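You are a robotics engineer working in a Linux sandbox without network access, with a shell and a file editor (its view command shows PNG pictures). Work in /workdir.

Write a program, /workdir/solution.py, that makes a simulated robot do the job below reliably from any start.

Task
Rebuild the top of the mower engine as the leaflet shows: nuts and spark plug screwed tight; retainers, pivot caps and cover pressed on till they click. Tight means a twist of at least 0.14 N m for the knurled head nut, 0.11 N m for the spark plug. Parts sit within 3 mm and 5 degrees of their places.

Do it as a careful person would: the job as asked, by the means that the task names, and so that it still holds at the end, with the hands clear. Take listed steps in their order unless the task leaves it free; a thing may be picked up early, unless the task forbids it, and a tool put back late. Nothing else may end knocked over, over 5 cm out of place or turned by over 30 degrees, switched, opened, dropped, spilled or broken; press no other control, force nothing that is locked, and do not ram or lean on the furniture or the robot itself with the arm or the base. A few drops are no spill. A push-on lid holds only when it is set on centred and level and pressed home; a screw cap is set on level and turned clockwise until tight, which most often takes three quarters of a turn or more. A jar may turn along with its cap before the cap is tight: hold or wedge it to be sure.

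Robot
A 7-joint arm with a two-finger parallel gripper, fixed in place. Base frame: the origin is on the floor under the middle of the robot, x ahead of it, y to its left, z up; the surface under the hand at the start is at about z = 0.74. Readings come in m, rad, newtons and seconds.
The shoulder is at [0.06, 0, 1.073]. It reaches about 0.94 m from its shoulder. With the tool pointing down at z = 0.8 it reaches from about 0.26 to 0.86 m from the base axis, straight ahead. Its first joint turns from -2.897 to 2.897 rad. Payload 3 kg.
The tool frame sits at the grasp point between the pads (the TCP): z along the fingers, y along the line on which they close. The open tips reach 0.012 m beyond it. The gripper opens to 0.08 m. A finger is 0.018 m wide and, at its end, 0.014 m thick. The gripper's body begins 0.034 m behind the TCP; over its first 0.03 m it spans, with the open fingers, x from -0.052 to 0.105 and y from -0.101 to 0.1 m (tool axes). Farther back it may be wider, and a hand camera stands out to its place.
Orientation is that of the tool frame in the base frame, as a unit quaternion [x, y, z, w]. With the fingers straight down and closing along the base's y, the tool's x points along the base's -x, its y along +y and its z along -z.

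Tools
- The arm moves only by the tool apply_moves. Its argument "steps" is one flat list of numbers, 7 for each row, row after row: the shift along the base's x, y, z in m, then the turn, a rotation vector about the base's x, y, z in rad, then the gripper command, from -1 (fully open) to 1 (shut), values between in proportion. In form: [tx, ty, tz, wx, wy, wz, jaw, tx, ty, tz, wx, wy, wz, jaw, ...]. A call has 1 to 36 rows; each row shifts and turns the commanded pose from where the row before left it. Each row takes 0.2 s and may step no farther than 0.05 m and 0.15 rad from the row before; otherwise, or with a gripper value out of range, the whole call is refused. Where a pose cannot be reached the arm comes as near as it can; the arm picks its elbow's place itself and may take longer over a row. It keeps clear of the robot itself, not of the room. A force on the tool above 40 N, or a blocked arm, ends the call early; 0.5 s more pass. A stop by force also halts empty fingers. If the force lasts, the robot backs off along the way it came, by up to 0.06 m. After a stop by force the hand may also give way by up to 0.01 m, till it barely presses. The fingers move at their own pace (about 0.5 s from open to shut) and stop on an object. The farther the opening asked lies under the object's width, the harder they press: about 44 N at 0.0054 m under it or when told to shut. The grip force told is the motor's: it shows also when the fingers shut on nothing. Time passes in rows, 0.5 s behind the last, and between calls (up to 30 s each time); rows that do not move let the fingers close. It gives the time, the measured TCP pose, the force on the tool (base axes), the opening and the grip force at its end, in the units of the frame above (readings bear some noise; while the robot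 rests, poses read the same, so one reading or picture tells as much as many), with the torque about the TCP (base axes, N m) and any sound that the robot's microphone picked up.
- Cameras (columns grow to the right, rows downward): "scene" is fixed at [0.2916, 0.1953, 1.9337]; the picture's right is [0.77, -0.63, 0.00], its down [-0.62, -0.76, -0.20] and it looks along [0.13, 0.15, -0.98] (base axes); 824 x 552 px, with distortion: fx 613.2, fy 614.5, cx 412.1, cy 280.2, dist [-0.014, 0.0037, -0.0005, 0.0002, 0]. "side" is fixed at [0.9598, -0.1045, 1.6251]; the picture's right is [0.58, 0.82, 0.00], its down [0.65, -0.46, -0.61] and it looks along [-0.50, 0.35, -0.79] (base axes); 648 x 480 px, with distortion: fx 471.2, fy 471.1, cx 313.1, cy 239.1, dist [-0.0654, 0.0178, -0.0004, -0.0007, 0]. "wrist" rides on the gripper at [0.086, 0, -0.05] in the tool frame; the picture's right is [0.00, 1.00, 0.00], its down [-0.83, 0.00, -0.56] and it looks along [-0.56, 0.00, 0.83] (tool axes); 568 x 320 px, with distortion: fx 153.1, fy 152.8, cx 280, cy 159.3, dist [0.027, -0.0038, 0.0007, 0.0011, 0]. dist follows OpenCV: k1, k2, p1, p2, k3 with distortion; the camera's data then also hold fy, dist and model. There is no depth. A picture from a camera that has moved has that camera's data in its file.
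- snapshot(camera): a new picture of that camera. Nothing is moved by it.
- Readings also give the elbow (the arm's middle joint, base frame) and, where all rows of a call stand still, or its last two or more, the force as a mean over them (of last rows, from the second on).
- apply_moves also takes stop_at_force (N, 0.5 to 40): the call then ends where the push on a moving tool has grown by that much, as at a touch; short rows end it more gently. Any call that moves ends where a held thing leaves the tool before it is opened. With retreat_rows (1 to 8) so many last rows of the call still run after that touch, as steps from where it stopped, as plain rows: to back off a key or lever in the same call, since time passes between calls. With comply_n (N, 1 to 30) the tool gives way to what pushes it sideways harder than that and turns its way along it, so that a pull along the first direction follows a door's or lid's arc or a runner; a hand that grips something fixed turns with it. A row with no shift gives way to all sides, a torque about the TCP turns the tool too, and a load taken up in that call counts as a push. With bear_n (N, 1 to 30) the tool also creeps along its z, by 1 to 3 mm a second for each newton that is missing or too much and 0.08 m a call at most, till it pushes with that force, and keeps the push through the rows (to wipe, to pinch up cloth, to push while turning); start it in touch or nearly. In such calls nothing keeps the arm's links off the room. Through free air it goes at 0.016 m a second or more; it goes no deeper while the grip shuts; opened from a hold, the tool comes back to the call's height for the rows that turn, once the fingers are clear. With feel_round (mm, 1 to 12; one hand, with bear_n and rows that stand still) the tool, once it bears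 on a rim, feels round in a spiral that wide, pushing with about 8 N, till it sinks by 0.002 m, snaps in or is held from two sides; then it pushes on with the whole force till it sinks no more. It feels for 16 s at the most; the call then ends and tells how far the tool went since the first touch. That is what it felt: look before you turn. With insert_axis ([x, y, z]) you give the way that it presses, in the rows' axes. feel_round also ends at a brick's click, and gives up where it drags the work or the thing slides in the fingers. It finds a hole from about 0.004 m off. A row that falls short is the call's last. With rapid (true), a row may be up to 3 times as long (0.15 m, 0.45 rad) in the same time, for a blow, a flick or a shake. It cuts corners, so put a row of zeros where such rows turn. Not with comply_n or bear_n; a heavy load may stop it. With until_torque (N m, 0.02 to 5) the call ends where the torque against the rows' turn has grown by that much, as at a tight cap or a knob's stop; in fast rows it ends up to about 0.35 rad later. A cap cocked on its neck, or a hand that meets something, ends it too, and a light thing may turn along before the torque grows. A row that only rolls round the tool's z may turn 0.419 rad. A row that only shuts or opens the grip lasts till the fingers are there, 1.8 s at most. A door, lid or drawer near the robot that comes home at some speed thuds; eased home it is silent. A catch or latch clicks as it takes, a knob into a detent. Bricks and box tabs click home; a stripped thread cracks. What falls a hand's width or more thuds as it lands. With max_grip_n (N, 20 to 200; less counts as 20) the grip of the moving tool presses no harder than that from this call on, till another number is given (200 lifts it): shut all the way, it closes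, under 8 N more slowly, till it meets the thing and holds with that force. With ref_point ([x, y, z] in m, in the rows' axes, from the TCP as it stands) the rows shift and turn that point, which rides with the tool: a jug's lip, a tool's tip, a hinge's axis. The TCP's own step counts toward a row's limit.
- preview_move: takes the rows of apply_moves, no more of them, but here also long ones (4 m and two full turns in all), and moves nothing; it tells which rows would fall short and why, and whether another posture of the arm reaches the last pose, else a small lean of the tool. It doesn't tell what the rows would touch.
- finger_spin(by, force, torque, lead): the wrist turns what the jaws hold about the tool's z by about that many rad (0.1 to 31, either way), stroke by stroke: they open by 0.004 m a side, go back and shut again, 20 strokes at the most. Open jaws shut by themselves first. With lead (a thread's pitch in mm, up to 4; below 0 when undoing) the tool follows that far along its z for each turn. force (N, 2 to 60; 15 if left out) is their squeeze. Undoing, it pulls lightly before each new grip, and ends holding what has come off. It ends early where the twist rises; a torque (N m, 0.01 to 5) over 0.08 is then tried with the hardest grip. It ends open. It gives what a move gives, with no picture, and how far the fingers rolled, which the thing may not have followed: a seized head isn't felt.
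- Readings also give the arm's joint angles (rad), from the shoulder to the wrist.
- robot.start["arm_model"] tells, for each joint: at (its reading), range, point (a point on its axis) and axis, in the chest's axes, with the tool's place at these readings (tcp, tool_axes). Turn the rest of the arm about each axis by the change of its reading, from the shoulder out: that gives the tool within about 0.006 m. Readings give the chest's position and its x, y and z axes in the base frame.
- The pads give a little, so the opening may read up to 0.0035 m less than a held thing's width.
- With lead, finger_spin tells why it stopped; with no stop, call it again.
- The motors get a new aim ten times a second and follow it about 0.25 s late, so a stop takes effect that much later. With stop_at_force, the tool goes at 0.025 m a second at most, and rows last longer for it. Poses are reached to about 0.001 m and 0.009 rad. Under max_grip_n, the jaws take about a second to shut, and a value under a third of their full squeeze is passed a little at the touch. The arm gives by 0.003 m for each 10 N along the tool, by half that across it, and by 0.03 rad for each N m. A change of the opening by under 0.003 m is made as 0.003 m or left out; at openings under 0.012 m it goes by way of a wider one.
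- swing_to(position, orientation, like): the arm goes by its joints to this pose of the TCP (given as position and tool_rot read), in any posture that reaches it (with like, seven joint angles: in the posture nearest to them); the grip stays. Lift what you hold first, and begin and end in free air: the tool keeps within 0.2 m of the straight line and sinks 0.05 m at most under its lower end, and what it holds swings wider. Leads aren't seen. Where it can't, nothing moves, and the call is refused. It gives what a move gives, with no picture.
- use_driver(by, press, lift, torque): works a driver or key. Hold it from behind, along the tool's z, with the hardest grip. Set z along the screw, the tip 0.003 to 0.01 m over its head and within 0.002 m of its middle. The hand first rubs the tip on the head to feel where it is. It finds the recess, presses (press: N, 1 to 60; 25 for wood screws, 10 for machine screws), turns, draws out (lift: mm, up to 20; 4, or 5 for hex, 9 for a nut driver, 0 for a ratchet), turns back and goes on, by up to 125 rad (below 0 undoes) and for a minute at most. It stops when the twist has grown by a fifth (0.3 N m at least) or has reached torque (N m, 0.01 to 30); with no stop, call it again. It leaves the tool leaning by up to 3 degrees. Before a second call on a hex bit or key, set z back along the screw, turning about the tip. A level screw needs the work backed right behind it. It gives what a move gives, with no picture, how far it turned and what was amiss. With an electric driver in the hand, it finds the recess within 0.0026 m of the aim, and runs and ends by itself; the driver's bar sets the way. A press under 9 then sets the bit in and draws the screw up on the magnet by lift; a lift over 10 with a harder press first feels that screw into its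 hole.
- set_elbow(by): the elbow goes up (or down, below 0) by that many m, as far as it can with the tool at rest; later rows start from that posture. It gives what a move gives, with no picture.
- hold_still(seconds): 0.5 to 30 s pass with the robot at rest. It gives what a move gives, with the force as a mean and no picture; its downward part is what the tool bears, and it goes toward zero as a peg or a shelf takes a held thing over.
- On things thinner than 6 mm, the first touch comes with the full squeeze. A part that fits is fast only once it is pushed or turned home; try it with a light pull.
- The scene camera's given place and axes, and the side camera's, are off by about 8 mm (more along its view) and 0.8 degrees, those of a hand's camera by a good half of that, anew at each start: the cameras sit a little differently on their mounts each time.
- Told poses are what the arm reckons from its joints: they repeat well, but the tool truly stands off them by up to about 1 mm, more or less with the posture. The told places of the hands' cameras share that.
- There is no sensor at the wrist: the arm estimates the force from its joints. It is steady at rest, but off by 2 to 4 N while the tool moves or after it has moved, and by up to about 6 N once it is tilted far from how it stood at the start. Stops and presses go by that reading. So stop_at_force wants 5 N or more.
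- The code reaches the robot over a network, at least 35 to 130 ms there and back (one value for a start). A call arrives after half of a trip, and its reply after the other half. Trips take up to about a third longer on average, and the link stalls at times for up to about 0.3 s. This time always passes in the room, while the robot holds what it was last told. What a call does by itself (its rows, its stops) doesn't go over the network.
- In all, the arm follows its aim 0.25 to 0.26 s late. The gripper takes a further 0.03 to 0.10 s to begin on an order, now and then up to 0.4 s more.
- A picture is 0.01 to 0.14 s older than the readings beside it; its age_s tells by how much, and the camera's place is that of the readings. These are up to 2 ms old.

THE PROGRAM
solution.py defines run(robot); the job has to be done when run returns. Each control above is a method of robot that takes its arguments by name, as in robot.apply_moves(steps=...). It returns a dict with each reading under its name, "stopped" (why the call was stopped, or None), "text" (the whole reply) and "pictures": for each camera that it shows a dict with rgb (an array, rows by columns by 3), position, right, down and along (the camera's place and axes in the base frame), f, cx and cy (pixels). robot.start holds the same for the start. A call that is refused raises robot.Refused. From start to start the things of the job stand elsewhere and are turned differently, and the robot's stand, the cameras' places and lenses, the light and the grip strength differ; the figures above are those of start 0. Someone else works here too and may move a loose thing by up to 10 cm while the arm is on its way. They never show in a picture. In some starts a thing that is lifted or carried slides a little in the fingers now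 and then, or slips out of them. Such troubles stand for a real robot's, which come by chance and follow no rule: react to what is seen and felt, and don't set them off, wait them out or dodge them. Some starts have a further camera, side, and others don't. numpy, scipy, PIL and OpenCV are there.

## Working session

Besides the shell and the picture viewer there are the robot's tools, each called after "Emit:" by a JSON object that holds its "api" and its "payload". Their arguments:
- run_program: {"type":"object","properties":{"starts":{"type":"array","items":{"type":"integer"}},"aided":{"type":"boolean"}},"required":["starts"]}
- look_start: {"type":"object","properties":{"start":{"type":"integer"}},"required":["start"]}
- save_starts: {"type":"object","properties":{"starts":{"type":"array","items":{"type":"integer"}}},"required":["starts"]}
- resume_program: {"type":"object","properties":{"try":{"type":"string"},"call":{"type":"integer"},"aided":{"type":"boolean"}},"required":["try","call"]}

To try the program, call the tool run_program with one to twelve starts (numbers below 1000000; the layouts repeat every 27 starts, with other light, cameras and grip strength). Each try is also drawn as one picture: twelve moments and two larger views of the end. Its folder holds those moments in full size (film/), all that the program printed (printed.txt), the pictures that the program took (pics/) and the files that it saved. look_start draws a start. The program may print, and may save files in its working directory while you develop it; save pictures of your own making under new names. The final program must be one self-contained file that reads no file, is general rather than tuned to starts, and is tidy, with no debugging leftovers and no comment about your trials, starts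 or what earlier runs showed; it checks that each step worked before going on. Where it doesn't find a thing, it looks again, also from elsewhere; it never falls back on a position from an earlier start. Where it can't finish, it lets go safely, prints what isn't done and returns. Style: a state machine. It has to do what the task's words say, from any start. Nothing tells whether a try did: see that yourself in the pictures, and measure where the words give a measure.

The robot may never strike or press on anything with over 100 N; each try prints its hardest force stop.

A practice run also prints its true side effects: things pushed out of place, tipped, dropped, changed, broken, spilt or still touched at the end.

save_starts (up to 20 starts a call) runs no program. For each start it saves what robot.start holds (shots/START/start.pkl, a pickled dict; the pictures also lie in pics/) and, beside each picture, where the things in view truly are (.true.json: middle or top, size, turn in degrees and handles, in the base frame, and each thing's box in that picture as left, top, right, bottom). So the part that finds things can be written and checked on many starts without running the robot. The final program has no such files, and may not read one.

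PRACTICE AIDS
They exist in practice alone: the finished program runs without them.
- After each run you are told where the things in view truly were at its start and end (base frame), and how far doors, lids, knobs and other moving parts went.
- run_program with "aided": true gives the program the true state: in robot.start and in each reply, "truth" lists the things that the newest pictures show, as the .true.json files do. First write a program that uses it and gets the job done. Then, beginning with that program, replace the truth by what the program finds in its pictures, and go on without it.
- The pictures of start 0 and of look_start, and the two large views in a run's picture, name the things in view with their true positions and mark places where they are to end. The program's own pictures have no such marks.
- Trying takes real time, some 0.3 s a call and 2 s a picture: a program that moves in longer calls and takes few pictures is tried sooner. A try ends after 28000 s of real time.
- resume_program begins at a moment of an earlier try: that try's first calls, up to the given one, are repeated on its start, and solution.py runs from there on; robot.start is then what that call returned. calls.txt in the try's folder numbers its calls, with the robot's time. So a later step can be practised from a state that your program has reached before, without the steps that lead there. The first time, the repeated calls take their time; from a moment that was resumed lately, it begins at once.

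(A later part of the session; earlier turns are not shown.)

```bash
cd /workdir && cat src/g_arm.py src/h_plan.py
```

```text
# ------------------------------------------------------------------------------------------------
# Moving
# ------------------------------------------------------------------------------------------------

def between(a, b, step, angle):
    """Evenly spaced poses from a (left out) to b, at most step (mm) and angle apart."""
    shift, twist = b.p - a.p, rotvec(b.R @ a.R.T)
    count = int(np.ceil(max(np.linalg.norm(shift) / (step * MM), np.linalg.norm(twist) / angle, 1e-6)))
    return [Pose(a.p + shift * k / count, turn(twist, k / count) @ a.R) for k in range(1, count + 1)]


class Arm:
    """The robot's controls in terms of poses and millimetres, and its latest readings."""

    SHUT = 0.0

    def __init__(self, robot):
        self.robot = robot
        self.chain = Chain(robot.start)
        self.mount = np.zeros(6)
        self.read(robot.start)
        self.aim, self.aim_known = self.pose, False
        self.opening = min(self.gap, 80.0) if robot.start["grip_force"] < 3 else self.SHUT
        self.eye = self.pose.inverse() @ View(robot.snapshot(camera="wrist")["pictures"]["wrist"]).told

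    def read(self, reply):
        self.reply, self.chain.effort = reply, 0
        self.pose = Pose(reply["position"], Rotation.from_quat(reply["tool_rot"]).as_matrix())
        self.joints = np.array(reply["joint angles"])
        self.gap = reply["finger_gap"] / MM
        self.force = np.array(reply.get("mean force", reply["ft_force"]))
        self.twist = reply["wrist_torque"][2]
        self.stopped = reply["stopped"] or any("out of reach" in name for name in reply)
        self.stalled = "torque grew" in str(self.stopped)
        self.dropped = "left the tool" in str(self.stopped)
        self.snapped = any(word in str(reply.get("heard", "")) for word in ("snap", "click"))

    def send(self, stops, **options):
        """Runs one row for each (pose, opening); False if the robot stopped short."""
        for first in range(0, len(stops), 36):
            steps = []
            for pose, opening in stops[first:first + 36]:
                steps += [*(pose.p - self.aim.p), *rotvec(pose.R @ self.aim.R.T), 1 - opening / 40]
                self.aim, self.opening = pose, opening
            try:
                self.read(self.robot.apply_moves(steps=[float(v) for v in steps], **options))
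            except self.robot.Refused as refusal:
                self.aim, self.aim_known = self.pose, False
                raise Trouble(f"a move was refused ({refusal})") from refusal
            if self.stopped or "bear_n" in options:
                self.aim, self.aim_known = self.pose, False
            if self.stopped:
                return False
        return True

    def follow(self, poses, step=40.0, **options):
        """Goes along straight lines through the poses; False if the robot stopped short."""
        rows = [self.aim]
        for pose in poses:
            rows += between(rows[-1], pose, step, 0.14) + [pose]
        return self.send([(pose, self.opening) for pose in rows[1:] + rows[-1:]], **options)

    def glide(self, *poses, step=40.0):
        """Goes through free air."""
        if not self.follow(poses, step):
            raise Trouble("the arm was stopped on its way")
        self.learn()

    def learn(self):
        """Learns from the readings of a free tool where the commanded pose stands."""
        shift, twist = self.pose.p - self.aim.p, rotvec(self.pose.R @ self.aim.R.T)
        if np.linalg.norm(shift) > 20 * MM:
            self.aim = self.pose
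            raise Trouble("the arm fell short of its goal")
        gain = 0.4 if self.aim_known and np.linalg.norm(shift) < 2 * MM else 1.0
        self.aim = Pose(self.aim.p + gain * shift, turn(twist, gain) @ self.aim.R)
        self.aim_known = True

    def settle(self, pose, step=40.0):
        """Glides to the pose and corrects what is left."""
        for _ in range(3):
            self.glide(pose, step=step)
            if (np.linalg.norm(self.pose.p - pose.p) < 0.55 * MM
                    and np.linalg.norm(rotvec(self.pose.R @ pose.R.T)) < 0.009):
                break

    def touch(self, pose, newtons=6.0, careful=100.0):
        """Goes toward the pose, most slowly for the last stretch (mm); True if it met something."""
        left = self.aim.p - pose.p
        near = pose.shifted(left * min(1, careful * MM / (np.linalg.norm(left) + 1e-9)))
        rows = between(self.aim, near, 5, 0.1) + between(near, pose, 2.4, 0.1) + [pose] * 2
        return not self.send([(row, self.opening) for row in rows], stop_at_force=newtons)

    def press(self, newtons, rows=10, **options):
        """Bears on the work along the fingers; True if it was heard to click home."""
        self.send([(self.aim, self.opening)] * rows, bear_n=newtons, **options)
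        return self.snapped

    def rolls(self, start, angle, opening):
        """Rows that turn an upright tool about its own axis and let it come to rest."""
        count = int(abs(angle) / 0.4) + 1
        return [(start.spun(angle * min(k, count) / count), opening) for k in range(1, count + 2)]

    def centred(self, pose):
        """The pose, shifted toward where the fixed thing between the jaws has drawn the tool."""
        across = self.pose.R[:, 1] * [1, 1, 0]
        return pose.shifted(across * (across @ (self.pose.p - pose.p)) / 2)

    def swing(self, pose, joints):
        """Goes to the pose by the joints; False if the robot finds no way."""
        try:
            self.read(self.robot.swing_to(
                position=pose.p.tolist(), orientation=Rotation.from_matrix(pose.R).as_quat().tolist(),
                like=joints.tolist()))
        except self.robot.Refused:
            return False
        self.aim, self.aim_known = self.pose, False
        if self.stopped:
            raise Trouble("a swing was stopped")
        return True

    def grip(self, opening, **options):
        self.send([(self.aim, float(np.clip(opening, 0, 80)))], **options)

    def look(self):
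        picture = self.robot.snapshot(camera="wrist")["pictures"]["wrist"]
        return View(picture, self.mount, self.pose, self.gap)

    def overview(self):
        return View(self.robot.snapshot(camera="scene")["pictures"]["scene"])

    def viewpoint(self, target, yaw, pitch, distance):
        """The tool pose that has the target in the middle of the picture, distance (mm) away."""
        R = pointing(yaw, pitch)
        return Pose(target - R @ self.eye(0, 0, distance), R)


# ------------------------------------------------------------------------------------------------
# Grasps
# ------------------------------------------------------------------------------------------------

@dataclass(eq=False)
class Grasp:
    tool: Pose          # the tool in the thing's frame before the jaws close ...
    held: Pose          # ... and after they have pulled the thing straight
    width: float
    opening: float
    cost: float = 0.0


@dataclass
class Seat:
    """A place where the jaws can close on a thing, in the frame of its patch on the table."""
    width: float
    tips: float         # height of the finger tips, and the highest that still gives a hold
    highest: float
    yaws: tuple
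    ys: tuple = (0,)
    spare: float = 9.0
    skew: float = 0.0   # degrees by which the closing jaws may turn the thing
    cost: float = 0.0
    floor: float = 0.0  # height of what lies under the finger tips

    def grasp(self, kind, y, yaw, pitch, skew=0.0, roll=0.0, aside=0.0, spare=None, along=None):
        opening = min(self.width / np.cos(skew) + 18 * abs(np.tan(skew)) + (spare or self.spare), 80)
        along = np.clip(pitch / (6 * DEG), -3.5, 3.5) if along is None else along
        height = max(self.tips, self.floor + 2 + (9 - along * np.sign(pitch)) * np.sin(abs(pitch))
                     + (opening / 2 + 14 + abs(aside)) * np.sin(abs(roll)))
        if height + self.width / 2 * np.sin(abs(roll)) > self.highest:
            return None
        frame = kind.rest.inverse() @ at(0, y, height)
        held = frame @ at(R=pointing(yaw, pitch)) @ at(-along, 0, -12)
        tool = (frame @ at(R=pointing(yaw + skew, pitch) @ turn([1, 0, 0], roll))
                @ at(-along, aside, -12))
        return Grasp(tool, held, self.width, opening,
                     self.cost + (abs(pitch) / 2 + abs(skew) / 3 + abs(roll)) / DEG + abs(y - self.ys[0]) / 3)


ANY_YAW, ACROSS, ALONG = tuple(range(0, 360, 15)), (90, 270), (0, 180)
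SEATS = {
    HEAD: [Seat(59, 35.5, 40, ACROSS, (1,), 15, floor=33.7)],
    COVER: [Seat(66.4, 38, 45, ACROSS, (0,), 14), Seat(18, 58, 63, ANY_YAW, (0,), 14, 8, 10, 55)],
    ROCKER: [Seat(16, 2, 7, ACROSS, (0, -12, 12, -23, 23), skew=40),
             Seat(66, 2, 7, ALONG, spare=14, skew=14, cost=10)],
    PLUG: [Seat(13, 3, 8.5, ACROSS, (-10, -20, -30, 33), 11, 35, 10), Seat(23, 3, 8.5, ACROSS, (12,), 9, 30, 10),
           Seat(70, 3, 8.5, ALONG, spare=10, cost=30)],
    ROD: [Seat(6, ROD_LENGTH - 14, ROD_LENGTH, ACROSS, spare=14),
          Seat(6, ROD_LENGTH - 14, ROD_LENGTH, ANY_YAW, spare=14, cost=15)],
    NUT: [Seat(18, 6, 13, ANY_YAW, spare=10)],
    SPRING: [Seat(20, 11, 14, ANY_YAW)],
    RETAINER: [Seat(20, 2, 5.8, ANY_YAW)],
    CAP: [Seat(14.6, 7.5, 12, ANY_YAW)],
}
SEATS |= {kind: [Seat(2 * kind.half[0], 3, 8, ANY_YAW if kind.round else ACROSS, spare=12, skew=10),
                 Seat(2 * kind.half[-1], 3, 8, ALONG, spare=12, skew=10, cost=10)] for kind in FALLEN}


def plain_grasps(kind, seats=None, pitches=(0, -10, 10, -20, 18, -30, -40)):
    grasps = [seat.grasp(kind, y, yaw * DEG, pitch * DEG) for seat in seats or SEATS[kind]
              for y in seat.ys for yaw in seat.yaws for pitch in pitches]
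    return [grasp for grasp in grasps if grasp]


def mounting_grasps(kind):
    """The holds from which a thing can be put in its place."""
    if kind is PLUG:
        tools = [PLUG.rest.inverse() @ at(0, -13, 16.5, pointing(-90 * DEG, -pitch * DEG)) for pitch in (35, 42, 28)]
        return [Grasp(tool, tool, 13, 24, 7 * k) for k, tool in enumerate(tools)]
    if kind is ROD:
        return plain_grasps(kind)
    return plain_grasps(kind, [replace(SEATS[kind][0], ys=SEATS[kind][0].ys[:1])], (0,))


def tipping_grasps(kind):
    """The holds from which a fallen thing can be tipped so far that it falls into its next rest."""
    held = kind.righted.rest.inverse() @ at(0, 0, 18, pointing(270 * DEG, 25 * DEG))
    width, ahead = 2 * kind.half[0], 4 if kind.proper.round and not kind.round else 2
    yaws = ANY_YAW if kind.round else ACROSS if kind.righted.righted else (270,)
    return [Grasp(kind.rest.inverse() @ at(z=16.5).moved(yaw=yaw * DEG) @ at(ahead, R=pointing(0, pitch * DEG)),
                  held, width, min(width + 12, 80), pitch + 42) for yaw in yaws for pitch in (-42, -37)]


def makeshift_grasp(kind, genes):
    """A skewed, leant and lopsided hold from nine numbers between 0 and 1; None if it is no hold."""
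    seat = SEATS[kind][int(genes[0] * len(SEATS[kind]))]
    pitch, skew, roll, aside, spare, along = 2 * genes[3:9] - 1
    spare = 5.5 + abs(spare) * (seat.spare - 5.5)
    yaw = 360 * genes[2] if kind.round else seat.yaws[int(genes[2] * len(seat.yaws))]
    return seat.grasp(kind, seat.ys[int(genes[1] * len(seat.ys))], yaw * DEG, (40 * pitch - 12) * DEG,
                      skew * seat.skew * DEG, roll * 16 * DEG * (kind not in (HEAD, COVER)),
                      aside * (spare / 2 - 1.5), spare, 4 * along)


def load_balls(thing):
    """Balls that cover a thing, in the frame in which its pose is given."""
    points = []
    for low, high, radius in thing.kind.boxes:
        ticks = [np.unique(np.linspace(a, b, int((b - a) / 16) + 2)) for a, b in zip(low, high)]
        points.append(lattice(*ticks, 0)[:, :3])
        points += [ring(*corner, radius, 6) for corner in lattice(*[t[[0, -1]] for t in ticks[:2]], ticks[2], 0)[:, :3]]
    points = np.unique(np.vstack(points), axis=0)
    return np.c_[thing.pose.points(points) / MM, np.full(len(points), 4.0)]


# ------------------------------------------------------------------------------------------------
# Planning
# ------------------------------------------------------------------------------------------------

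@dataclass
class Spot:
    """A tool pose with its posture, and the way from there up to where the arm can swing freely."""
    pose: Pose
    joints: np.ndarray
    way: list
    top_joints: np.ndarray


class Planner:
    """Knows where everything stands and finds ways for the arm that keep clear of it."""

    HOVER = 50.0
    MOST_TWIST = 1.25   # of the upper arm, in a posture that is chosen freely
    SWIVELS = (0.0, 0.45, -0.45, 0.8, -0.8)

    def __init__(self, chain, table, things, care=6.0):
        self.chain, self.table, self.things = chain, table, things
        self.care = care    # the room that the hand's body is given; the arm gets twice as much
        foot = Pose(np.r_[chain.shoulder[:2], table])
        self.body = [Solid(foot, *upright(100, -100, 220)), Solid(foot, *upright(130, 220, 420))]

    def rate(self, poses, gap, but=(), load=None, seed=None, swivel=None):
        """The room (mm) to spare at each tool pose, below 0 if there is none, and the postures."""
        solids = solids_of(thing for thing in self.things if thing not in but)
        balls = np.array([hand_balls(one, self.care) for one in np.atleast_1d(gap)])
        if load is not None:
            balls = np.concatenate([balls, load_balls(load)[None]], 1)
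        radii = balls[0, :, 3]
        centres = (np.array([pose.p for pose in poses])[:, None]
                   + balls[..., :3] @ np.array([pose.R.T for pose in poses]) * MM)
        spare = room(solids + self.body, centres, radii)
        spare[((centres[..., 2] - self.table) / MM - radii).min(1) < -0.5] = -99
        q, some = np.zeros((len(poses), 7)), np.flatnonzero(spare > -10)
        if len(some):
            seed = None if seed is None else np.broadcast_to(seed, q.shape)[some]
            swivel = None if swivel is None else np.broadcast_to(swivel, len(q))[some]
            q[some], good = self.chain.solve([poses[k] for k in some], swivel, seed)
            good &= abs(q[some, 2]) < (self.MOST_TWIST if seed is None else np.pi)
            centres, radii = self.chain.arm_balls(q[some])
            radii = radii + 2 * self.care
            good &= ((centres[..., 2] - self.table) / MM - radii).min(1) > 0
            spare[some] = np.where(good, np.minimum(spare[some], room(solids, centres, radii)), -99)
        return spare, q

    def passes(self, start, joints, poses, gap, but=(), load=None, margin=0.0):
        """The posture at the end of straight lines through the poses, or None if they are barred."""
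        path = [start]
        for pose in poses:
            path += between(path[-1], pose, 12, 0.1)
        rolls = np.cumsum([0] + [rotvec(a.R.T @ b.R)[2] for a, b in zip(path, path[1:])])
        spare, q = self.rate(path, gap, but, load, joints + np.outer(rolls, np.eye(7)[6]))
        smooth = abs(np.diff(q, axis=0)).max() < 0.5
        least = min(max(spare[0], -8) - 0.5, max(spare[-1] - 0.5, 0), margin)
        return q[-1] if smooth and spare[1:].min() >= least else None

    def way_up(self, pose, joints, gap, load=None):
        """A Spot for the pose, or None if there is no way from it up above everything."""
        balls = np.vstack([hand_balls(gap, self.care)] + ([] if load is None else [load_balls(load)]))
        azimuth, radius = self.chain.azimuth(pose.p), self.chain.radius(pose.p)
        lean = rotvec(pose.R @ pointing(bearing(pose.R)).T)
        tops = []
        for aside, wanted, upright_share in itertools.product(
                (0, 0.25, -0.25), (np.clip(radius, 0.38, 0.7), 0.62, 0.48), (0, 1)):
            R = turn(UP, aside) @ turn(lean, -upright_share) @ pose.R
            height = self.table + (320 - ((balls[:, :3] @ R[2]) - balls[:, 3]).min()) * MM
            tops.append(Pose(np.r_[self.chain.shoulder[:2], max(height, pose.p[2])]
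                             + wanted * heading(azimuth + aside), R))
        spare, _ = self.rate(tops, gap, (), load, joints)
        tops = [top for top, free in zip(tops, spare) if free > 0][:8]
        for shift in (0 * UP, 50 * UP, -50 * pose.R[:, 2], 120 * UP, -120 * pose.R[:, 2], 220 * UP):
            first = pose.shifted(shift * MM)
            halfway = self.passes(pose, joints, [first], gap, (), load)
            for top in tops if halfway is not None else ():
                end = self.passes(first, halfway, [top], gap, (), load)
                if end is not None and abs(end[2]) < max(1.4, abs(joints[2]) + 0.2):
                    return Spot(pose, joints, [first, top], end)
        return None

    def first(self, poses, gap, load=None, suits=None):
        """The Spot of the first of the tool poses that has room and whose posture suits, or None."""
        for swivel in self.SWIVELS:
            spare, q = self.rate(poses, gap, (), load, swivel=swivel)
            for k in np.flatnonzero(spare >= 0)[:24]:
                spot = (suits is None or suits(poses[k], q[k])) and self.way_up(poses[k], q[k], gap, load)
                if spot:
                    return spot
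        return None

    def grasps(self, thing, choice, but=()):
        """(grasp, posture) for those of the grasps that have room, the most promising first."""
        for swivel in self.SWIVELS:
            spare, q = self.rate([thing.pose @ grasp.tool for grasp in choice],
                                 [grasp.opening for grasp in choice], (thing, *but), swivel=swivel)
            cost = ([grasp.cost for grasp in choice] + 10 * np.maximum(abs(q[:, 6]) - 2.2, 0)
                    + 30 * np.maximum(1.0 - q[:, 3], 0) - 12 / self.care * np.minimum(spare, 8))
            yield from [(choice[k], q[k]) for k in np.argsort(cost) if spare[k] >= 0][:10]

    def makeshift_grasps(self, thing):
        """Holds for a thing in a tight corner, bred from random ones for the room that they leave."""
        dice, bred = np.random.default_rng(0), []
        brood = dice.random((3000, 10))
        for spread in (0.12, 0.1, 0.07, 0.05, 0.04, 0.03, 0.02, 0):
            grasps = [makeshift_grasp(thing.kind, genes) for genes in brood]
            brood, grasps = brood[[bool(grasp) for grasp in grasps]], list(filter(None, grasps))
            swivels = np.take(self.SWIVELS, np.int32(brood[:, 9] * len(self.SWIVELS)))
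            spare, q = self.rate([thing.pose @ grasp.tool for grasp in grasps],
                                 [grasp.opening for grasp in grasps], (thing,), swivel=swivels)
            merit = np.minimum(spare, 5) - [0.03 * grasp.cost for grasp in grasps] - 10 * np.maximum(0.8 - q[:, 3], 0)
            best = np.argsort(-merit)[:40]
            bred += [grasps[k] for k in best if spare[k] >= 0]
            brood = np.clip(brood[np.tile(best, 12)] + spread * dice.normal(size=(480, 10)), 0, 0.999)
            note("bred", thing.kind.name, spare=spare[best[0]], q4=q[best[0], 3], swivel=swivels[best[0]], n=len(bred)) if not spread else None
        return bred

    def approach(self, thing, grasp, joints, load=None):
        """The Spot from which the tool goes straight to the grasp and comes back, or None."""
        tool = thing.pose @ grasp.tool
        inward = -heading(self.chain.azimuth(tool.p))
        for back in (-tool.R[:, 2], UP, unit(UP + 0.5 * inward), unit(UP - 0.5 * inward)):
            hover = tool.shifted(back * self.HOVER * MM)
            there = self.passes(tool, joints, [hover], grasp.opening, (thing,))
            if there is not None:
                spot = self.way_up(hover, there, grasp.opening, load)
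                if spot:
                    return spot
        return None
```

```bash
cd /workdir && cat src/i_bench.py
```

```text
# ------------------------------------------------------------------------------------------------
# The bench: what stands where, and how the arm gets about, looks, picks up and puts down
# ------------------------------------------------------------------------------------------------

# Places on the table, in the engine's frame, from above which it is looked over.
SURVEYS = ([(0, 170), (190, 130), (380, 20), (220, -100), (-150, -120), (-380, 0), (-200, 110)],
           [(-110, 180), (110, 190), (320, 170), (450, -90), (160, 0), (30, -170), (-170, -10),
            (-330, -120), (-400, 140)])
ROD_SLOTS = (0, 55)


class Bench:
    way_back = (); scenes = ()  # DEVONLY
    def __init__(self, robot):
        self.arm = Arm(robot)
        self.chain = self.arm.chain
        self.level, self.deck, self.table = TABLE_GUESS, None, None
        self.fixed, self.loose, self.mounted = [], [], []
        self.kept_free = []             # (centres, radii) of balls within which nothing is put down
        self.load = self.grasp = None   # the thing in the hand, in the tool's frame, and its grasp
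        self.care = 6.0
        self.way_back = []              # the poses through which the hand last came down

    @property
    def things(self):
        return self.fixed + self.loose + self.mounted

    @property
    def planner(self):
        return Planner(self.chain, self.level, self.things, self.care)

    @property
    def knows_all(self):
        return all(len(self.all_of(kind)) == kind.count for kind in (ROD, *LOOSE))

    def all_of(self, kind):
        return [thing for thing in self.things if thing.kind.proper is kind]

    def above(self, goal):
        """How far (mm) the tool is above a pose."""
        return (self.arm.pose.p[2] - goal.p[2]) / MM

    def sweep(self, path, gap):
        """(centres, radii) of balls that cover the hand and the arm along a path, and some more."""
        balls = hand_balls(gap, 6)
        centres, radii = self.chain.arm_balls(self.chain.solve(path, 0.0)[0])
        return [(np.array([pose.points(balls[:, :3]) for pose in path]), balls[:, 3] + 4), (centres, radii + 14)]

    def in_the_way(self, solids):
        return any(room(solids, centres, radii).min() < 0 for centres, radii in self.kept_free)

    # Getting about

    def rise(self):
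        """Goes up to where the arm can swing freely, if need be by feeling back the way it came."""
        arm = self.arm
        for pose in [arm.aim, *self.way_back]:
            if pose is not arm.aim and arm.touch(pose, 12, 0):
                break
            spot = self.planner.way_up(arm.pose, arm.joints, arm.gap, self.load)
            if spot:
                arm.glide(*spot.way)
            if spot or pose in self.way_back[-1:]:
                self.way_back = []
                return
        raise Trouble("there is no free way up")

    def swing(self, top, joints, splits=2):
        """Swings to a pose above everything; in stages if the robot finds no way at one go."""
        arm = self.arm
        if arm.swing(top, joints):
            return
        note("swing refused", a=arm.joints, b=joints)
        if not splits:
            raise Trouble("the arm finds no way to swing")
        middle = (arm.joints + joints)[None] / 2
        p, R, _, _ = self.chain.forward(middle)
        height = max(p[0, 2], top.p[2], arm.pose.p[2]) + 40 * MM
        stage = Pose(np.r_[self.chain.shoulder[:2], height] + 0.6 * heading(self.chain.azimuth(p[0])),
                     pointing(bearing(R[0])))
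        self.swing(stage, self.chain.solve([stage], 0.0)[0][0], splits - 1)
        self.swing(top, joints, splits - 1)

    def get_clear(self):
        """Backs the hand out after a trouble; returns the load, as last held, if that is lost."""
        arm, lost = self.arm, None
        if self.load and (arm.dropped or arm.gap < self.grasp.width / 3):
            lost = Thing(self.load.kind, arm.pose @ self.load.pose)
            self.load = self.grasp = None
        if not self.load and (arm.reply["grip_force"] > 3 or arm.opening < arm.gap - 2):
            arm.grip(arm.gap + 8)
        back = UP if self.load else -arm.pose.R[:, 2]
        arm.touch(arm.pose.shifted(45 * MM * back), 20, 0)
        return lost

    def travel(self, spot, opening=None):
        arm, way = self.arm, [spot.pose]
        opening = arm.opening if opening is None else opening
        end = None
        if apart(arm.pose.p, spot.pose.p) < 150:
            end = self.planner.passes(arm.pose, arm.joints, way, max(arm.gap, opening), (), self.load, 10)
        if end is None or abs(end - spot.joints).max() > 0.25:
            self.rise()
            self.swing(spot.way[-1], spot.top_joints)
            way = spot.way[-2::-1] + way
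        arm.opening, self.way_back = opening, [spot.pose, *spot.way]
        arm.glide(*way)

    def view_from(self, poses):
        """A picture from the first of the tool poses that can be reached, or None."""
        spot = self.planner.first(poses, self.arm.gap, self.load)
        if spot is None:
            return None
        self.travel(spot)
        return self.arm.look()

    def view_of(self, target, distance, pitch=-34, yaws=(0, 180)):
        """A picture of a point from above, or from nearer to the robot if that is out of reach."""
        azimuth = self.chain.azimuth(target)
        return self.view_from([self.arm.viewpoint(target - back * MM * heading(azimuth), azimuth + yaw * DEG,
                                                  pitch * DEG, distance)
                               for back in range(0, 300, 30) for yaw in yaws])

    # Looking

    def locate_block(self):
        """Finds the block, and by its known shape how the camera sits on the hand."""
        arm, deck = self.arm, None
        ahead = self.chain.azimuth(arm.pose.p)
        for aside in (0, -50, 50, -100, 100):
            target = np.r_[self.chain.shoulder[:2], self.level] + 0.52 * heading(ahead + aside * DEG)
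            view = self.view_of(target, 520, -30)
            deck = view and find_deck(view, self.level)
            if deck:
                break
        if not deck:
            raise Trouble("the engine block is not in sight")
        self.fixed = [Thing(BLOCK, deck)]
        azimuth = self.chain.azimuth(deck.p)
        views = [self.view_from([arm.viewpoint(deck(0, 10), azimuth + yaw * DEG, (pitch + more) * DEG, distance)
                                 for more in (0, 10, 20)])
                 for yaw, pitch, distance in ((0, -30, 230), (-90, 0, 190), (180, -10, 190), (90, 0, 190), (0, 0, 165))]
        views = [view for view in views if view]
        deck = self.calibrate(views, deck, FLAT_ANY_HEIGHT)
        tool = Pose(deck(0, 0, 12), pointing(deck.yaw + np.pi))
        spot = self.planner.first([tool.raised(40), tool.spun(np.pi).raised(40)], arm.SHUT)
        if spot is None:
            raise Trouble("the engine block is out of reach")
        self.travel(spot, arm.SHUT)
        arm.settle(spot.pose.raised(-33), 15)
        if not arm.touch(spot.pose.raised(-48), 5):
            raise Trouble("the fingers did not find the engine block")
        note("deck touch", above=self.above(tool), z=arm.pose.p[2] * 1e3 - 12)
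        self.deck = self.calibrate(views, deck.raised(self.above(tool)), FLAT)
        self.level = self.deck(z=-DECK)[2]
        arm.glide(spot.pose)

    def calibrate(self, views, deck, freedom):
        """Fits the deck and the camera's offset on its mount to the views; returns the deck."""
        for reaches in [(11, 8, 6, 4, 3, 2, 1.5)] * 3 + [(2, 1.5)]:
            found = fit(views, deck_drawing, deck, freedom, reaches, calibrate=True)
            deck = found.pose
            for view in views:
                view.mount = found.mount
        note("calibrate", match=found.match, mount=found.mount * 1e3, z=deck.p[2] * 1e3)
        if len(views) < 3 or found.match < 0.7:
            raise Trouble("the engine block could not be measured")
        self.arm.mount, self.fixed = found.mount, [Thing(BLOCK, deck)]
        return deck

    def survey(self):
        """Finds all that is still to be mounted; looks from other places if something is missing."""
        wanted = {kind: kind.count - sum(thing.kind is kind for thing in self.mounted) for kind in LOOSE}
        wanted = {kind: count for kind, count in wanted.items() if count}
        views = []
        for places in SURVEYS:
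            views += [self.view_of(self.deck(x, y, -DECK), 410) for x, y in places]
            views = [view for view in views if view]
            if not self.all_of(LEAFLET):
                self.table = Table(views, self.deck, self.chain.shoulder)
                self.fixed += filter(None, [find_leaflet(self.table, self.deck)])
            self.fixed = [thing for thing in self.fixed if thing.kind is not HOLDER]
            stands = self.all_of(STAND) if GASKET in wanted else []
            known = [thing for thing in self.fixed + self.mounted if thing not in stands]
            found = find_things(views, {HOLDER: 1, **wanted}, known, self.table, self.deck.p, 720)
            self.fixed += [thing for thing in found if thing.kind is HOLDER]
            self.loose = [thing for thing in found if thing.kind is not HOLDER]
            taken = sum(thing.kind is ROD for thing in self.mounted)
            for holder in self.all_of(HOLDER):
                rods = [Thing(ROD, holder.pose.moved(x, 0, 5)) for x in ROD_SLOTS]
                rods.sort(key=lambda rod: -fit(nearest_views(views, rod.pose(z=80), [], 3), ROD.drawing,
                                               rod.pose, ROUND, (3, 2, 1.5)).match)
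                self.loose += rods[:ROD.count - taken]
            if not self.all_of(STAND):
                self.fixed += [Thing(STAND, gasket.pose) for gasket in self.all_of(GASKET)]
            if self.all_of(LEAFLET) and self.knows_all:
                return

    def view_near(self, thing):
        """A picture from where the hand is, without the other things."""
        others = [other for other in self.loose if other is not thing and other.kind is not ROD]
        return self.arm.look().without(solids_of(others))

    def sight(self, thing):
        """Measures a loose thing from where the hand is; False if it is not where it was."""
        view = self.view_near(thing)
        if thing.kind is ROD:
            found = fit([view], ROD.drawing, thing.pose, (0.002, 0.002, 0, 0.04, 0.04, 0), (8, 6, 4, 3, 2, 1.5))
            found.pose = Pose(found.pose(z=ROD_LENGTH) - ROD_LENGTH * MM * UP, thing.pose.R)
            share = 1.0
        else:
            found = pinpoint([view], thing)
            share = colour_share(view, Thing(thing.kind, found.pose))
        note("sight", thing.kind.name, match=found.match, seen=found.seen, share=share, moved=apart(found.pose.p, thing.pose.p))
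        topples = any(kind.proper is thing.kind.proper for kind in FALLEN)
        if found.match < (0.65 if share < 0.35 else 0.56 if topples else 0.45):
            return False
        thing.pose = found.pose
        return True

    def search(self, thing):
        """Looks from higher up for a thing that has been moved, and from close by how it lies."""
        view, proper = self.view_of(thing.patch.p, 290), thing.kind.proper
        stands = self.all_of(STAND) if proper is GASKET else []
        known = [other for other in self.things if other not in (thing, *stands)]
        found = view and find_things([view], {proper: 1}, known, self.table, thing.patch.p, 220)
        if not found:
            self.loose.remove(thing)
            raise Trouble(f"the {proper.name} is not where it was")
        note("search", thing.kind.name, moved=apart(found[0].pose.p, thing.pose.p))
        thing.kind, thing.pose = proper, found[0].pose
        if any(kind.proper is proper for kind in FALLEN):
            views = [self.view_of(thing.patch(z=8), 140, -5, yaws)
                     for yaws in ((0, 180, 30, -30, 150, -150), (90, -90, 60, -60, 120, -120))]
            others = solids_of(other for other in known if other in self.loose and other.kind is not ROD)
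            if any(views):
                thing.kind, thing.pose = recognise([one.without(others) for one in views if one], thing)

    # Picking up and putting down

    def plan_pick(self, thing, choice, usable=None, planner=None):
        """(grasp, spot above it) for the best of the grasps that can be made and used, or None."""
        planner = planner or self.planner
        for grasp, joints in planner.grasps(thing, choice):
            if usable is None or usable(grasp):
                spot = planner.approach(thing, grasp, joints, Thing(thing.kind, grasp.held.inverse()))
                if spot:
                    return grasp, spot
        return None

    def pick(self, thing, choice, usable=None):
        """Picks the thing up with one of the grasps; False if none of them can be made."""
        arm, kind, name = self.arm, thing.kind, thing.kind.name
        for _ in range(5):
            if thing.kind is not kind:
                raise Trouble(f"the {name} does not lie as it did")
            plan = self.plan_pick(thing, choice, usable)
            if plan is None:
                return False
            grasp, spot = plan
            planned = thing.pose @ grasp.tool
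            self.travel(spot, grasp.opening)
            if not self.sight(thing):
                self.search(thing)
                continue
            tool = thing.pose @ grasp.tool
            spare, _ = self.planner.rate([tool], grasp.opening, (thing,), seed=arm.joints)
            if apart(tool.p, planned.p) < 7 and abs(wrap(bearing(tool.R) - bearing(planned.R))) < 0.2 and spare[0] > -1:
                break
        else:
            raise Trouble(f"the {name} keeps moving")
        back = spot.pose.p - planned.p
        arm.settle(tool.shifted(0.6 * back))
        if arm.touch(tool, 8, 7):
            if self.above(tool) > 3:
                raise Trouble(f"the fingers met something on their way to the {name}")
            tool = tool.raised(self.above(tool) + 1)
        arm.settle(tool)
        miss = (thing.pose @ grasp.tool).local(arm.pose.p) * [1, 0, 1]
        arm.grip(arm.SHUT)
        note("grip", name, gap=arm.gap, force=arm.reply["grip_force"], miss=miss, cost=grasp.cost)
        if not -3.5 < arm.gap - grasp.width < 3:
            raise Trouble(f"the fingers did not close on the {name} as they should")
        self.loose.remove(thing)
        self.hold(thing.kind, grasp, grasp.held.inverse().shifted(-miss * MM))
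        arm.glide(tool.shifted(back), step=15)
        if thing.kind is ROD:
            arm.glide(arm.aim.raised(10))
        return True

    def tip_up(self, thing):
        """Tips a fallen thing up by a quarter turn; False if it cannot be taken as it lies."""
        kind = thing.kind
        if not self.pick(thing, tipping_grasps(kind)):
            return False
        self.load.kind = kind.righted
        self.rise()
        thing = self.put_down(lambda there: True)
        self.search(thing)
        if thing.kind is kind:
            raise Trouble(f"the {kind.name} has fallen back")
        return True

    def hold(self, kind, grasp, pose):
        self.load, self.grasp = Thing(kind, pose), grasp

    def let_go(self, opening):
        """Opens the fingers; returns the thing that they held, as it now stands."""
        thing = Thing(self.load.kind, self.arm.pose @ self.load.pose)
        self.load = self.grasp = None
        self.arm.grip(opening)
        return thing

    def free_places(self, kind):
        """Poses on the table with room all round for the kind, the best first."""
        points = self.table.sheet.points[::5, ::5].reshape(-1, 3)
        size, radius = max(kind.half), self.chain.radius(points)
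        points = points[(self.table.margin(points) > 45 + size) & (radius > 0.36) & (radius < 0.76)]
        solids = solids_of(self.things)
        low, high = (room(solids, (points + height * MM * UP)[:, None], np.zeros(1), enough)
                     for height, enough in ((5, size + 55.0), (90, 130.0)))
        merit = (low + high / 2 - 200 * np.maximum(abs(self.chain.radius(points) - 0.56) - 0.1, 0)
                 - 10 * np.linalg.norm(points - self.arm.pose.p, axis=1))
        best = (points[k] for k in np.argsort(-merit) if low[k] > size + 20
                and not self.in_the_way([Solid(Pose(points[k]), *upright(1.5 * size + 10, 0, 2 * size + 15))]))
        for point in itertools.islice(best, 0, 60, 3):
            yield [Pose.flat(*point, self.chain.azimuth(point) + yaw * DEG) @ kind.rest for yaw in range(0, 360, 30)]

    def put_down(self, handy):
        """Sets the load down on the table at a place from which it is handy to take again."""
        arm, kind, held = self.arm, self.load.kind, self.load.pose.inverse()
        grasp = replace(self.grasp, tool=held, held=held)
        for poses in self.free_places(kind):
            planner = self.planner
            spare, joints = planner.rate([pose @ held for pose in poses], grasp.opening, swivel=0.0)
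            for k in np.argsort(abs(joints[:, 4:]).sum(1)):
                thing = Thing(kind, poses[k])
                spot = spare[k] >= 0 and handy(thing) and planner.approach(thing, grasp, joints[k], self.load)
                if spot:
                    self.travel(spot)
                    tool = thing.pose @ held
                    arm.settle(tool.raised(16))
                    arm.touch(tool.raised(-1), 5, 8)
                    self.let_go(grasp.opening)
                    self.loose.append(thing)
                    arm.glide(arm.aim.shifted(spot.pose.p - tool.p), step=15)
                    return thing
        raise Trouble(f"there is no room to put the {kind.name} down")
```

```bash
cd /workdir && cat src/j_skills.py
```

```text
# ------------------------------------------------------------------------------------------------
# Mounting the parts
# ------------------------------------------------------------------------------------------------

@dataclass(eq=False)
class Step:
    kind: Kind
    place: tuple        # of the part's origin, in the frame of the head or else of the deck
    turns: tuple        # yaws that it may have there; for round parts, the tool's bearings
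    lift: float         # how far above its place it is lined up
    opening: float      # of the fingers when they let go
    sweep: float = 0.0  # degrees by which the tool turns it clockwise at one go

    @property
    def on_head(self):
        return self.kind not in (GASKET, HEAD, NUT)


HEAD_TOP = 35.5
TIGHT = 0.22        # N m: more than nuts and plug need, less than the pads slip at
STEPS = [Step(GASKET, (0, 0, 1.5), (0,), 60, 10), Step(HEAD, (0, 0, HEAD_TOP), (0,), 52, 76),
         Step(NUT, (-48, 33, HEAD_TOP), (218, 38), 34, 24, 98),
         Step(NUT, (48, -33, HEAD_TOP), (220, 190, 250, 160, 280), 34, 24, 165),
         Step(NUT, (48, 33, HEAD_TOP), (240, 60), 34, 24, 98),
         Step(NUT, (-48, -33, HEAD_TOP), (220, 190, 250, 160, 280), 34, 24, 165),
         Step(PLUG, (0, PLUG_Y, -12), (140, 155, 125, 70, 85, 55, 110, 170, 40, 95), 36, 30, 35),
         *[Step(SPRING, (x, 0, 0), (90 - 45 * np.sign(x), 270 - 45 * np.sign(x)), 56, 24) for x in SIDES],
         *[Step(RETAINER, (x, 0, 20), (90 - 45 * np.sign(x), 270 - 45 * np.sign(x)), 36, 24) for x in SIDES],
         *[Step(ROD, (x, ROD_Y, 30.5 - ROD_LENGTH), (90, 270), 150, 12) for x in SIDES],
         *[Step(ROCKER, (x, POST_Y, 30.5), (0, 180), 30, 19) for x in SIDES],
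         *[Step(CAP, (x, POST_Y, 34.2), (180, 0), 26, 20) for x in SIDES],
         Step(COVER, (0, 26.8, 0), (0, 180), 64, 80)]


class Fitter(Scooper):
    """Knows how each kind of part is mounted, fastened and checked."""

    def __init__(self, robot):
        super().__init__(robot)
        self.fast = False       # whether the part of the present step is known to hold

    def base(self, step):
        if not step.on_head:
            return self.deck
        heads = [thing.pose for thing in self.mounted if thing.kind is HEAD]
        return heads[0] if heads else self.deck.raised(HEAD_TOP)

    def tool_at(self, step, load, yaw):
        """The tool pose that has the load in its place."""
        place, held = self.base(step).moved(*step.place, yaw), load.pose.inverse()
        if step.kind.round or step.kind in (ROD, PLUG):
            place = place.moved(yaw=-bearing(held.R))
        return place @ held

    def retreat(self, step, tool):
        """Where the tool draws back to after it has let go."""
        if step.kind is GASKET:
            return tool.shifted(self.deck.R @ [-18, -18, 0] * MM)
        return tool @ at(z=-32 if step.kind is PLUG else -50)

    def plan_mount(self, step, load, gap):
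        """(yaw, spot above the place) from which the load can be mounted, or None."""
        planner = self.planner
        near = () if step.kind is PLUG else self.mounted + self.all_of(BLOCK)
        axis = self.base(step)(*step.place)
        tops = {self.tool_at(step, load, yaw * DEG).raised(step.lift): yaw * DEG for yaw in step.turns}

        def suits(top, joints):
            down = top.raised(-step.lift + 4 * (step.kind is PLUG))
            path = [down.spun(-share * step.sweep * DEG, axis) for share in np.linspace(0, 1, 5)]
            path.append(self.retreat(step, path[-1]))
            return planner.passes(top, joints, path, step.opening, near) is not None

        spot = planner.first(list(tops), gap, load, suits)
        return spot and (tops[spot.pose], spot)

    def usable(self, step):
        """A test of whether a grasp lets the hand mount the part."""
        known = {}

        def test(grasp):
            load = Thing(step.kind, grasp.held.inverse())
            key = tuple(np.round(self.tool_at(step, load, 0).points(100 * np.eye(3)), 4).flat)
            if key not in known:
                known[key] = self.plan_mount(step, load, grasp.width)
            return known[key]

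        return test

    def measure_head(self, view):
        head, = [thing for thing in self.mounted if thing.kind is HEAD]
        hiding = [thing for thing in self.mounted if thing.kind not in (HEAD, GASKET)]
        if self.load:
            hiding.append(Thing(self.load.kind, view.hand @ self.load.pose))
        found = fit([view.without(solids_of(hiding))], head_drawing, head.pose,
                    (0.002, 0.002, 0.0005, 0, 0, 0.03), (4, 3, 2, 1.5))
        note("head", match=found.match, seen=found.seen, at=self.deck.local(found.pose.p), yaw=(found.pose.yaw - self.deck.yaw) / DEG)
        if found.match > 0.5 and found.seen > 0.3:
            head.pose = Pose(np.r_[found.pose.p[:2], head.pose.p[2]], found.pose.R)
        return found

    def measure_load(self, view):
        """Sees whether the load has slid down between the fingers."""
        load, pose = self.load, view.hand @ self.load.pose
        held, *slid = (fit([view], load.kind.drawing, pose.raised(-slide), (0.0003, 0.0003, 0.002, 0, 0, 0), (3, 2, 1.5))
                       for slide in range(0, 13, 3))
        found = max(slid, key=lambda found: found.match)
        note("load", load.kind.name, held=held.match, match=found.match, seen=found.seen, slide=(pose.p - found.pose.p)[2] / MM)
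        if found.match > max(held.match + 0.15, 0.45):
            load.pose = view.hand.inverse() @ pose.raised((found.pose.p - pose.p)[2] / MM)

    def measure_rod(self, view):
        """Finds the held rod's tip; the rod stands partly off the pads' middle, partly it leans."""
        pose = view.hand @ self.load.pose
        poses = [pose.shifted(shift * MM) for shift in lattice(*[np.arange(-10, 10.1, 0.8)] * 2, (0,), 0)[:, :3]]
        eye = pose.local(view.camera.p)
        score = contrast(view, poses, rod_tip_drawing(eye)) - contrast(view, poses, flanks(0, 0, 3, -22, -6, eye, 6)) / 2
        found = fit([view], rod_tip_drawing, poses[np.argmax(score)], ROUND, (1.5, 1.5))
        note("rod tip", match=found.match, shift=(found.pose.p - pose.p) @ view.hand.R / MM)
        if found.match > 0.6:
            lean = turn(np.cross(found.pose.p - pose.p, UP), 0.5 / (ROD_LENGTH * MM))
            self.load.pose = view.hand.inverse() @ Pose(found.pose.p, lean @ pose.R)

    def line_up(self, step):
        """Brings the load above its place and measures both; returns the tool's pose at the place."""
        plan = self.plan_mount(step, self.load, self.arm.gap)
        if plan is None:
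            raise Trouble(f"the {step.kind.name} cannot be brought to its place")
        yaw, spot = plan
        self.travel(spot)
        if step.kind is GASKET:
            self.measure_held_gasket()
            return self.tool_at(step, self.load, yaw)
        view = self.arm.look()
        if step.kind is ROD:
            self.measure_rod(view)
        else:
            self.measure_load(view)
        if step.on_head and step.kind is not COVER:
            self.measure_head(view)
        return self.tool_at(step, self.load, yaw)

    def lower(self, goal, careful, newtons=6.0):
        """Lowers the load till it rests, slowly from a height (mm) on; returns how high it rests."""
        arm = self.arm
        arm.settle(goal.raised(self.above(goal)), 15)
        for _ in range(3):
            height = self.above(goal)
            arm.touch(goal.raised(-5), newtons, careful + 8)
            note("lower", above=self.above(goal), off=goal.local(arm.pose.p)[:2], force=arm.force)
            if arm.dropped:
                raise Trouble(f"the {self.load.kind.name} slipped out of the fingers")
            if self.above(goal) < 2.5 or height - self.above(goal) < 1.5:
                break
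        return self.above(goal)

    def feel_in(self, goal, newtons, **options):
        """Feels round for the hole or the pin that the load has missed."""
        clicked = self.arm.press(newtons, feel_round=3, **options)
        note("feel", above=self.above(goal), off=goal.local(self.arm.pose.p), clicked=clicked)
        return clicked

    def is_fast(self):
        """Tries the load with a light pull."""
        arm = self.arm
        start = arm.aim
        before = arm.pose.p[2]
        arm.follow([start.raised(3)], 1)
        risen = (arm.pose.p[2] - before) / MM
        note("pull", risen=risen, force=arm.force)
        arm.follow([start], 1)
        return risen < 1.5

    def leave(self, step, pose=None):
        """Lets go of the mounted load and draws back."""
        thing = self.let_go(step.opening)
        thing.pose = pose or Pose(self.base(step)(*step.place), thing.pose.level().R)
        self.mounted.append(thing)
        self.arm.glide(self.retreat(step, self.arm.pose), step=12)
        return thing

    # Parts that are only set in place

    def mount_gasket(self, step):
        arm = self.arm
        goal = self.line_up(step)
        for x, y in [(0, 0)] + [(radius * np.cos(a), radius * np.sin(a)) for radius, count in ((1.2, 6), (2.4, 10), (3.6, 14))
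                                for a in np.arange(count) * 2 * np.pi / count]:
            there = goal.shifted(self.deck.R @ [x, y, 0] * MM)
            arm.settle(there.raised(np.clip(self.above(goal) + 4, 48, step.lift)), 15)
            if not arm.touch(there.raised(18), 5):
                break
            note("gasket stop", x=x, y=y, above=self.above(goal))
        else:
            raise Trouble("the gasket does not go over the studs")
        thing = self.let_go(step.opening)
        thing.pose = self.deck.moved(*step.place)
        self.mounted.append(thing)
        arm.glide(self.retreat(step, arm.aim), step=4)

    def mount_head(self, step):
        goal = self.line_up(step)
        if self.lower(goal, 48, 9) > 12:
            self.feel_in(goal, 10)
            self.arm.touch(self.arm.aim.raised(-self.above(goal) - 4), 9)
        if self.above(goal) > 12:
            raise Trouble("the head does not go down over the studs")
        self.leave(step)

    def mount_spring(self, step):
        goal = self.line_up(step)
        if self.lower(goal, 34) > 12:
            raise Trouble("the spring does not go over the valve")
        self.leave(step)

    def mount_rod(self, step):
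        goal = self.line_up(step)
        if self.lower(goal, ROD_LENGTH - 30.5 + 8) > 90:
            self.feel_in(goal, 6)
            self.arm.touch(self.arm.aim.raised(-self.above(goal) - 4), 6)
        if self.above(goal) > 55:
            slid = max(self.above(goal) - (ROD_LENGTH - 30.5), 0) % 10
            self.load.pose = self.load.pose.moved(z=-slid)
            raise Trouble("the push rod does not go into its hole")
        self.leave(step)

    def mount_rocker(self, step):
        goal = self.line_up(step)
        if self.lower(goal, 20) > 2.5:
            self.feel_in(goal, 6)
        if self.above(goal) > 2.5:
            raise Trouble("the rocker does not go over its post")
        self.leave(step)

    # Parts that click home

    def mount_push_fit(self, step):
        arm, name = self.arm, step.kind.name
        goal = self.line_up(step)
        height = self.lower(goal, {RETAINER: 14, CAP: 17, COVER: 58}[step.kind], 7)
        clicked = arm.snapped
        if height > 3.5:
            clicked |= self.feel_in(goal, 24)
        if self.above(goal) > 3.5:
            raise Trouble(f"the {name} does not go on")
        clicked = clicked or arm.press(24) or arm.press(30)
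        note("pressed", above=self.above(goal), clicked=clicked, force=arm.force)
        arm.follow([arm.aim.raised(arm.force[2] / 2.5)], 3)
        arm.aim = arm.pose
        if not clicked and not self.is_fast():
            raise Trouble(f"the {name} does not click home")
        self.fast = True
        self.leave(step)

    def fasten_push_fit(self, step, thing):
        """Presses a part home with the finger tips, after it has got away from between them."""
        arm, top = self.arm, max(high[2] for _, high, _ in step.kind.boxes)
        home = Pose(thing.pose(z=top + 12), pointing(self.base(step).yaw + step.turns[0] * DEG))
        self.come_down_on(home.raised(16), 9)
        arm.touch(home, 7)
        if self.above(home) > 3.5 or not (arm.press(24) or arm.press(30) or self.above(home) < 0.8):
            raise Trouble(f"the {step.kind.name} does not click home")
        arm.glide(arm.aim.raised(50), step=12)

    # Parts that are screwed

    def start_thread(self, step, goal):
        """Turns the load clockwise under a light push till its thread has caught."""
        arm, axis = self.arm, self.base(step)(*step.place)
        for _ in range(3):
            start = arm.aim
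            arm.follow([start.raised(-1).spun(-share * step.sweep * DEG, axis) for share in np.linspace(0, 1, 4)])
            arm.follow([arm.aim.raised(1)])
            if self.is_fast():
                return
            arm.follow([start.raised(2).spun(-share * step.sweep * DEG, axis) for share in np.linspace(1, 0, 4)])
            arm.touch(start.raised(-4), 5)
        raise Trouble(f"the {step.kind.name}'s thread does not catch")

    def screw(self, start, sweep, opening, strokes):
        """Turns a part clockwise, hold after hold; True once it has borne TIGHT three times running."""
        arm, stalls = self.arm, 0
        self.come_down_on(start, opening)
        for k in range(strokes):
            arm.grip(arm.SHUT)
            start = arm.centred(start)
            held = arm.gap > 8
            arm.send(arm.rolls(start, -sweep, arm.SHUT), until_torque=TIGHT)
            if not held or arm.gap < 8 or (arm.stopped and not arm.stalled):
                raise Trouble("the fingers lost their hold while screwing")
            start = arm.centred(start)
            gone = wrap(bearing(start.R) - bearing(arm.pose.R) - sweep / 2) + sweep / 2
            stalls = stalls + 1 if arm.stalled and (gone < 45 * DEG or not stalls) else 0
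            note("stall", k, gone=gone / DEG, gap=arm.gap, twist=arm.twist) if arm.stalled else None
            arm.grip(opening)
            if stalls == 3:
                return True
            if not arm.send([(start.spun(-gone), opening)] + arm.rolls(start.spun(-gone), gone, opening)):
                raise Trouble("the fingers met something while screwing")
            arm.learn()
        return False

    def come_down_on(self, tool, opening):
        """Brings the open fingers round a part on the engine."""
        arm = self.arm
        if np.linalg.norm(arm.pose.p - tool.p) > 16 * MM:
            spot = self.planner.first([tool.raised(55)], opening)
            if spot is None:
                raise Trouble("a part on the engine cannot be reached from above")
            self.travel(spot, opening)
        arm.opening = opening
        arm.settle(tool.raised(max(self.above(tool), 0)))
        if self.above(tool) > 2 and arm.touch(tool, 8, 30):
            raise Trouble("the fingers met something on their way down to the engine")
        arm.settle(tool)

    def mount_nut(self, step):
        goal = self.line_up(step)
        if not 4 < self.lower(goal, 13, 5) < 15:
            raise Trouble("the nut does not meet its stud")
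        self.start_thread(step, goal)
        self.let_go(step.opening)
        self.mounted.append(Thing(NUT, Pose(self.deck(*step.place), turn(UP, bearing(goal.R)))))

    def fasten_nut(self, step, nut):
        start = Pose(nut.pose(z=25), pointing(nut.pose.yaw))
        if not self.screw(start, step.sweep * DEG, step.opening, int(10 * 360 / step.sweep)):
            raise Trouble("the nut does not come tight")
        self.arm.glide(self.arm.aim.raised(50), step=12)

    def mount_plug(self, step):
        arm = self.arm
        goal = self.line_up(step)
        if self.lower(goal, 20, 5) > 8:
            self.feel_in(goal, 8, insert_axis=[0.0, 0.0, -1.0])
        if self.above(goal) > 8:
            raise Trouble("the spark plug does not go into its hole")
        self.start_thread(step, goal)
        self.leave(step)

    def fasten_plug(self, step, plug):
        """Runs the plug down by its insulator and tightens it by its hexagon, between the valves."""
        planner, sweep = self.planner, 80 * DEG
        tops = [Pose(plug.pose(z=106), pointing(self.base(step).yaw + yaw * DEG)) for yaw in (130, 310)]
        spot = planner.first(tops, 30, suits=lambda top, joints: planner.passes(
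            top, joints, [top.raised(-69), top.raised(-69).spun(-sweep)], 30, self.mounted) is not None)
        if spot is None:
            raise Trouble("the spark plug cannot be reached from above")
        self.travel(spot, 22)
        self.measure_head(self.arm.look())
        plug.pose = self.base(step).moved(*step.place)
        self.screw(Pose(plug.pose(z=51), spot.pose.R), sweep, 20, 12)
        if not self.screw(Pose(plug.pose(z=37), spot.pose.R), sweep, 29, 24):
            raise Trouble("the spark plug does not come tight")
        self.arm.glide(self.arm.aim.raised(60), step=12)

    def mount(self, step):
        skills = {GASKET: self.mount_gasket, HEAD: self.mount_head, NUT: self.mount_nut, PLUG: self.mount_plug,
                  SPRING: self.mount_spring, ROD: self.mount_rod, ROCKER: self.mount_rocker}
        skills.get(step.kind, self.mount_push_fit)(step)

    def fasten(self, step):
        skills = {NUT: self.fasten_nut, PLUG: self.fasten_plug, RETAINER: self.fasten_push_fit,
                  CAP: self.fasten_push_fit, COVER: self.fasten_push_fit}
        if step.kind in skills and not self.fast:
            skills[step.kind](step, self.mounted[-1])
        self.fast = True

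    def inspect(self, step):
        """Looks, from several sides if need be, whether the last part is at its place."""
        thing, arm = self.mounted[-1], self.arm
        drawing = rod_top_drawing if step.kind is ROD else step.kind.drawing
        target = thing.pose(z=ROD_LENGTH * (step.kind is ROD))
        for yaw in (90, 270, 0, 180) if step.kind in (GASKET, HEAD) or not self.fast else (None, 90, 270, 0):
            view = arm.look() if yaw is None else self.view_from(
                [arm.viewpoint(target, self.deck.yaw + (yaw + more) * DEG, 0, 175) for more in (0, -30, 30)])
            for height in () if view is None else (0,) if self.fast else (0, 3, 6, 9):
                found = fit([view], drawing, thing.pose.raised(height), ROUND if step.kind.round else FLAT, (4, 3, 2, 1.5))
                note("inspect", step.kind.name, yaw, height, match=found.match, seen=found.seen, at=thing.pose.local(found.pose.p), turn=wrap(found.pose.yaw - thing.pose.yaw) / DEG, share=colour_share(view, thing))
                if found.match > 0.55 and apart(found.pose.p, thing.pose.p) < 3.5:
                    if step.kind is HEAD:
                        self.measure_head(view)
                    return True
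        return False
```

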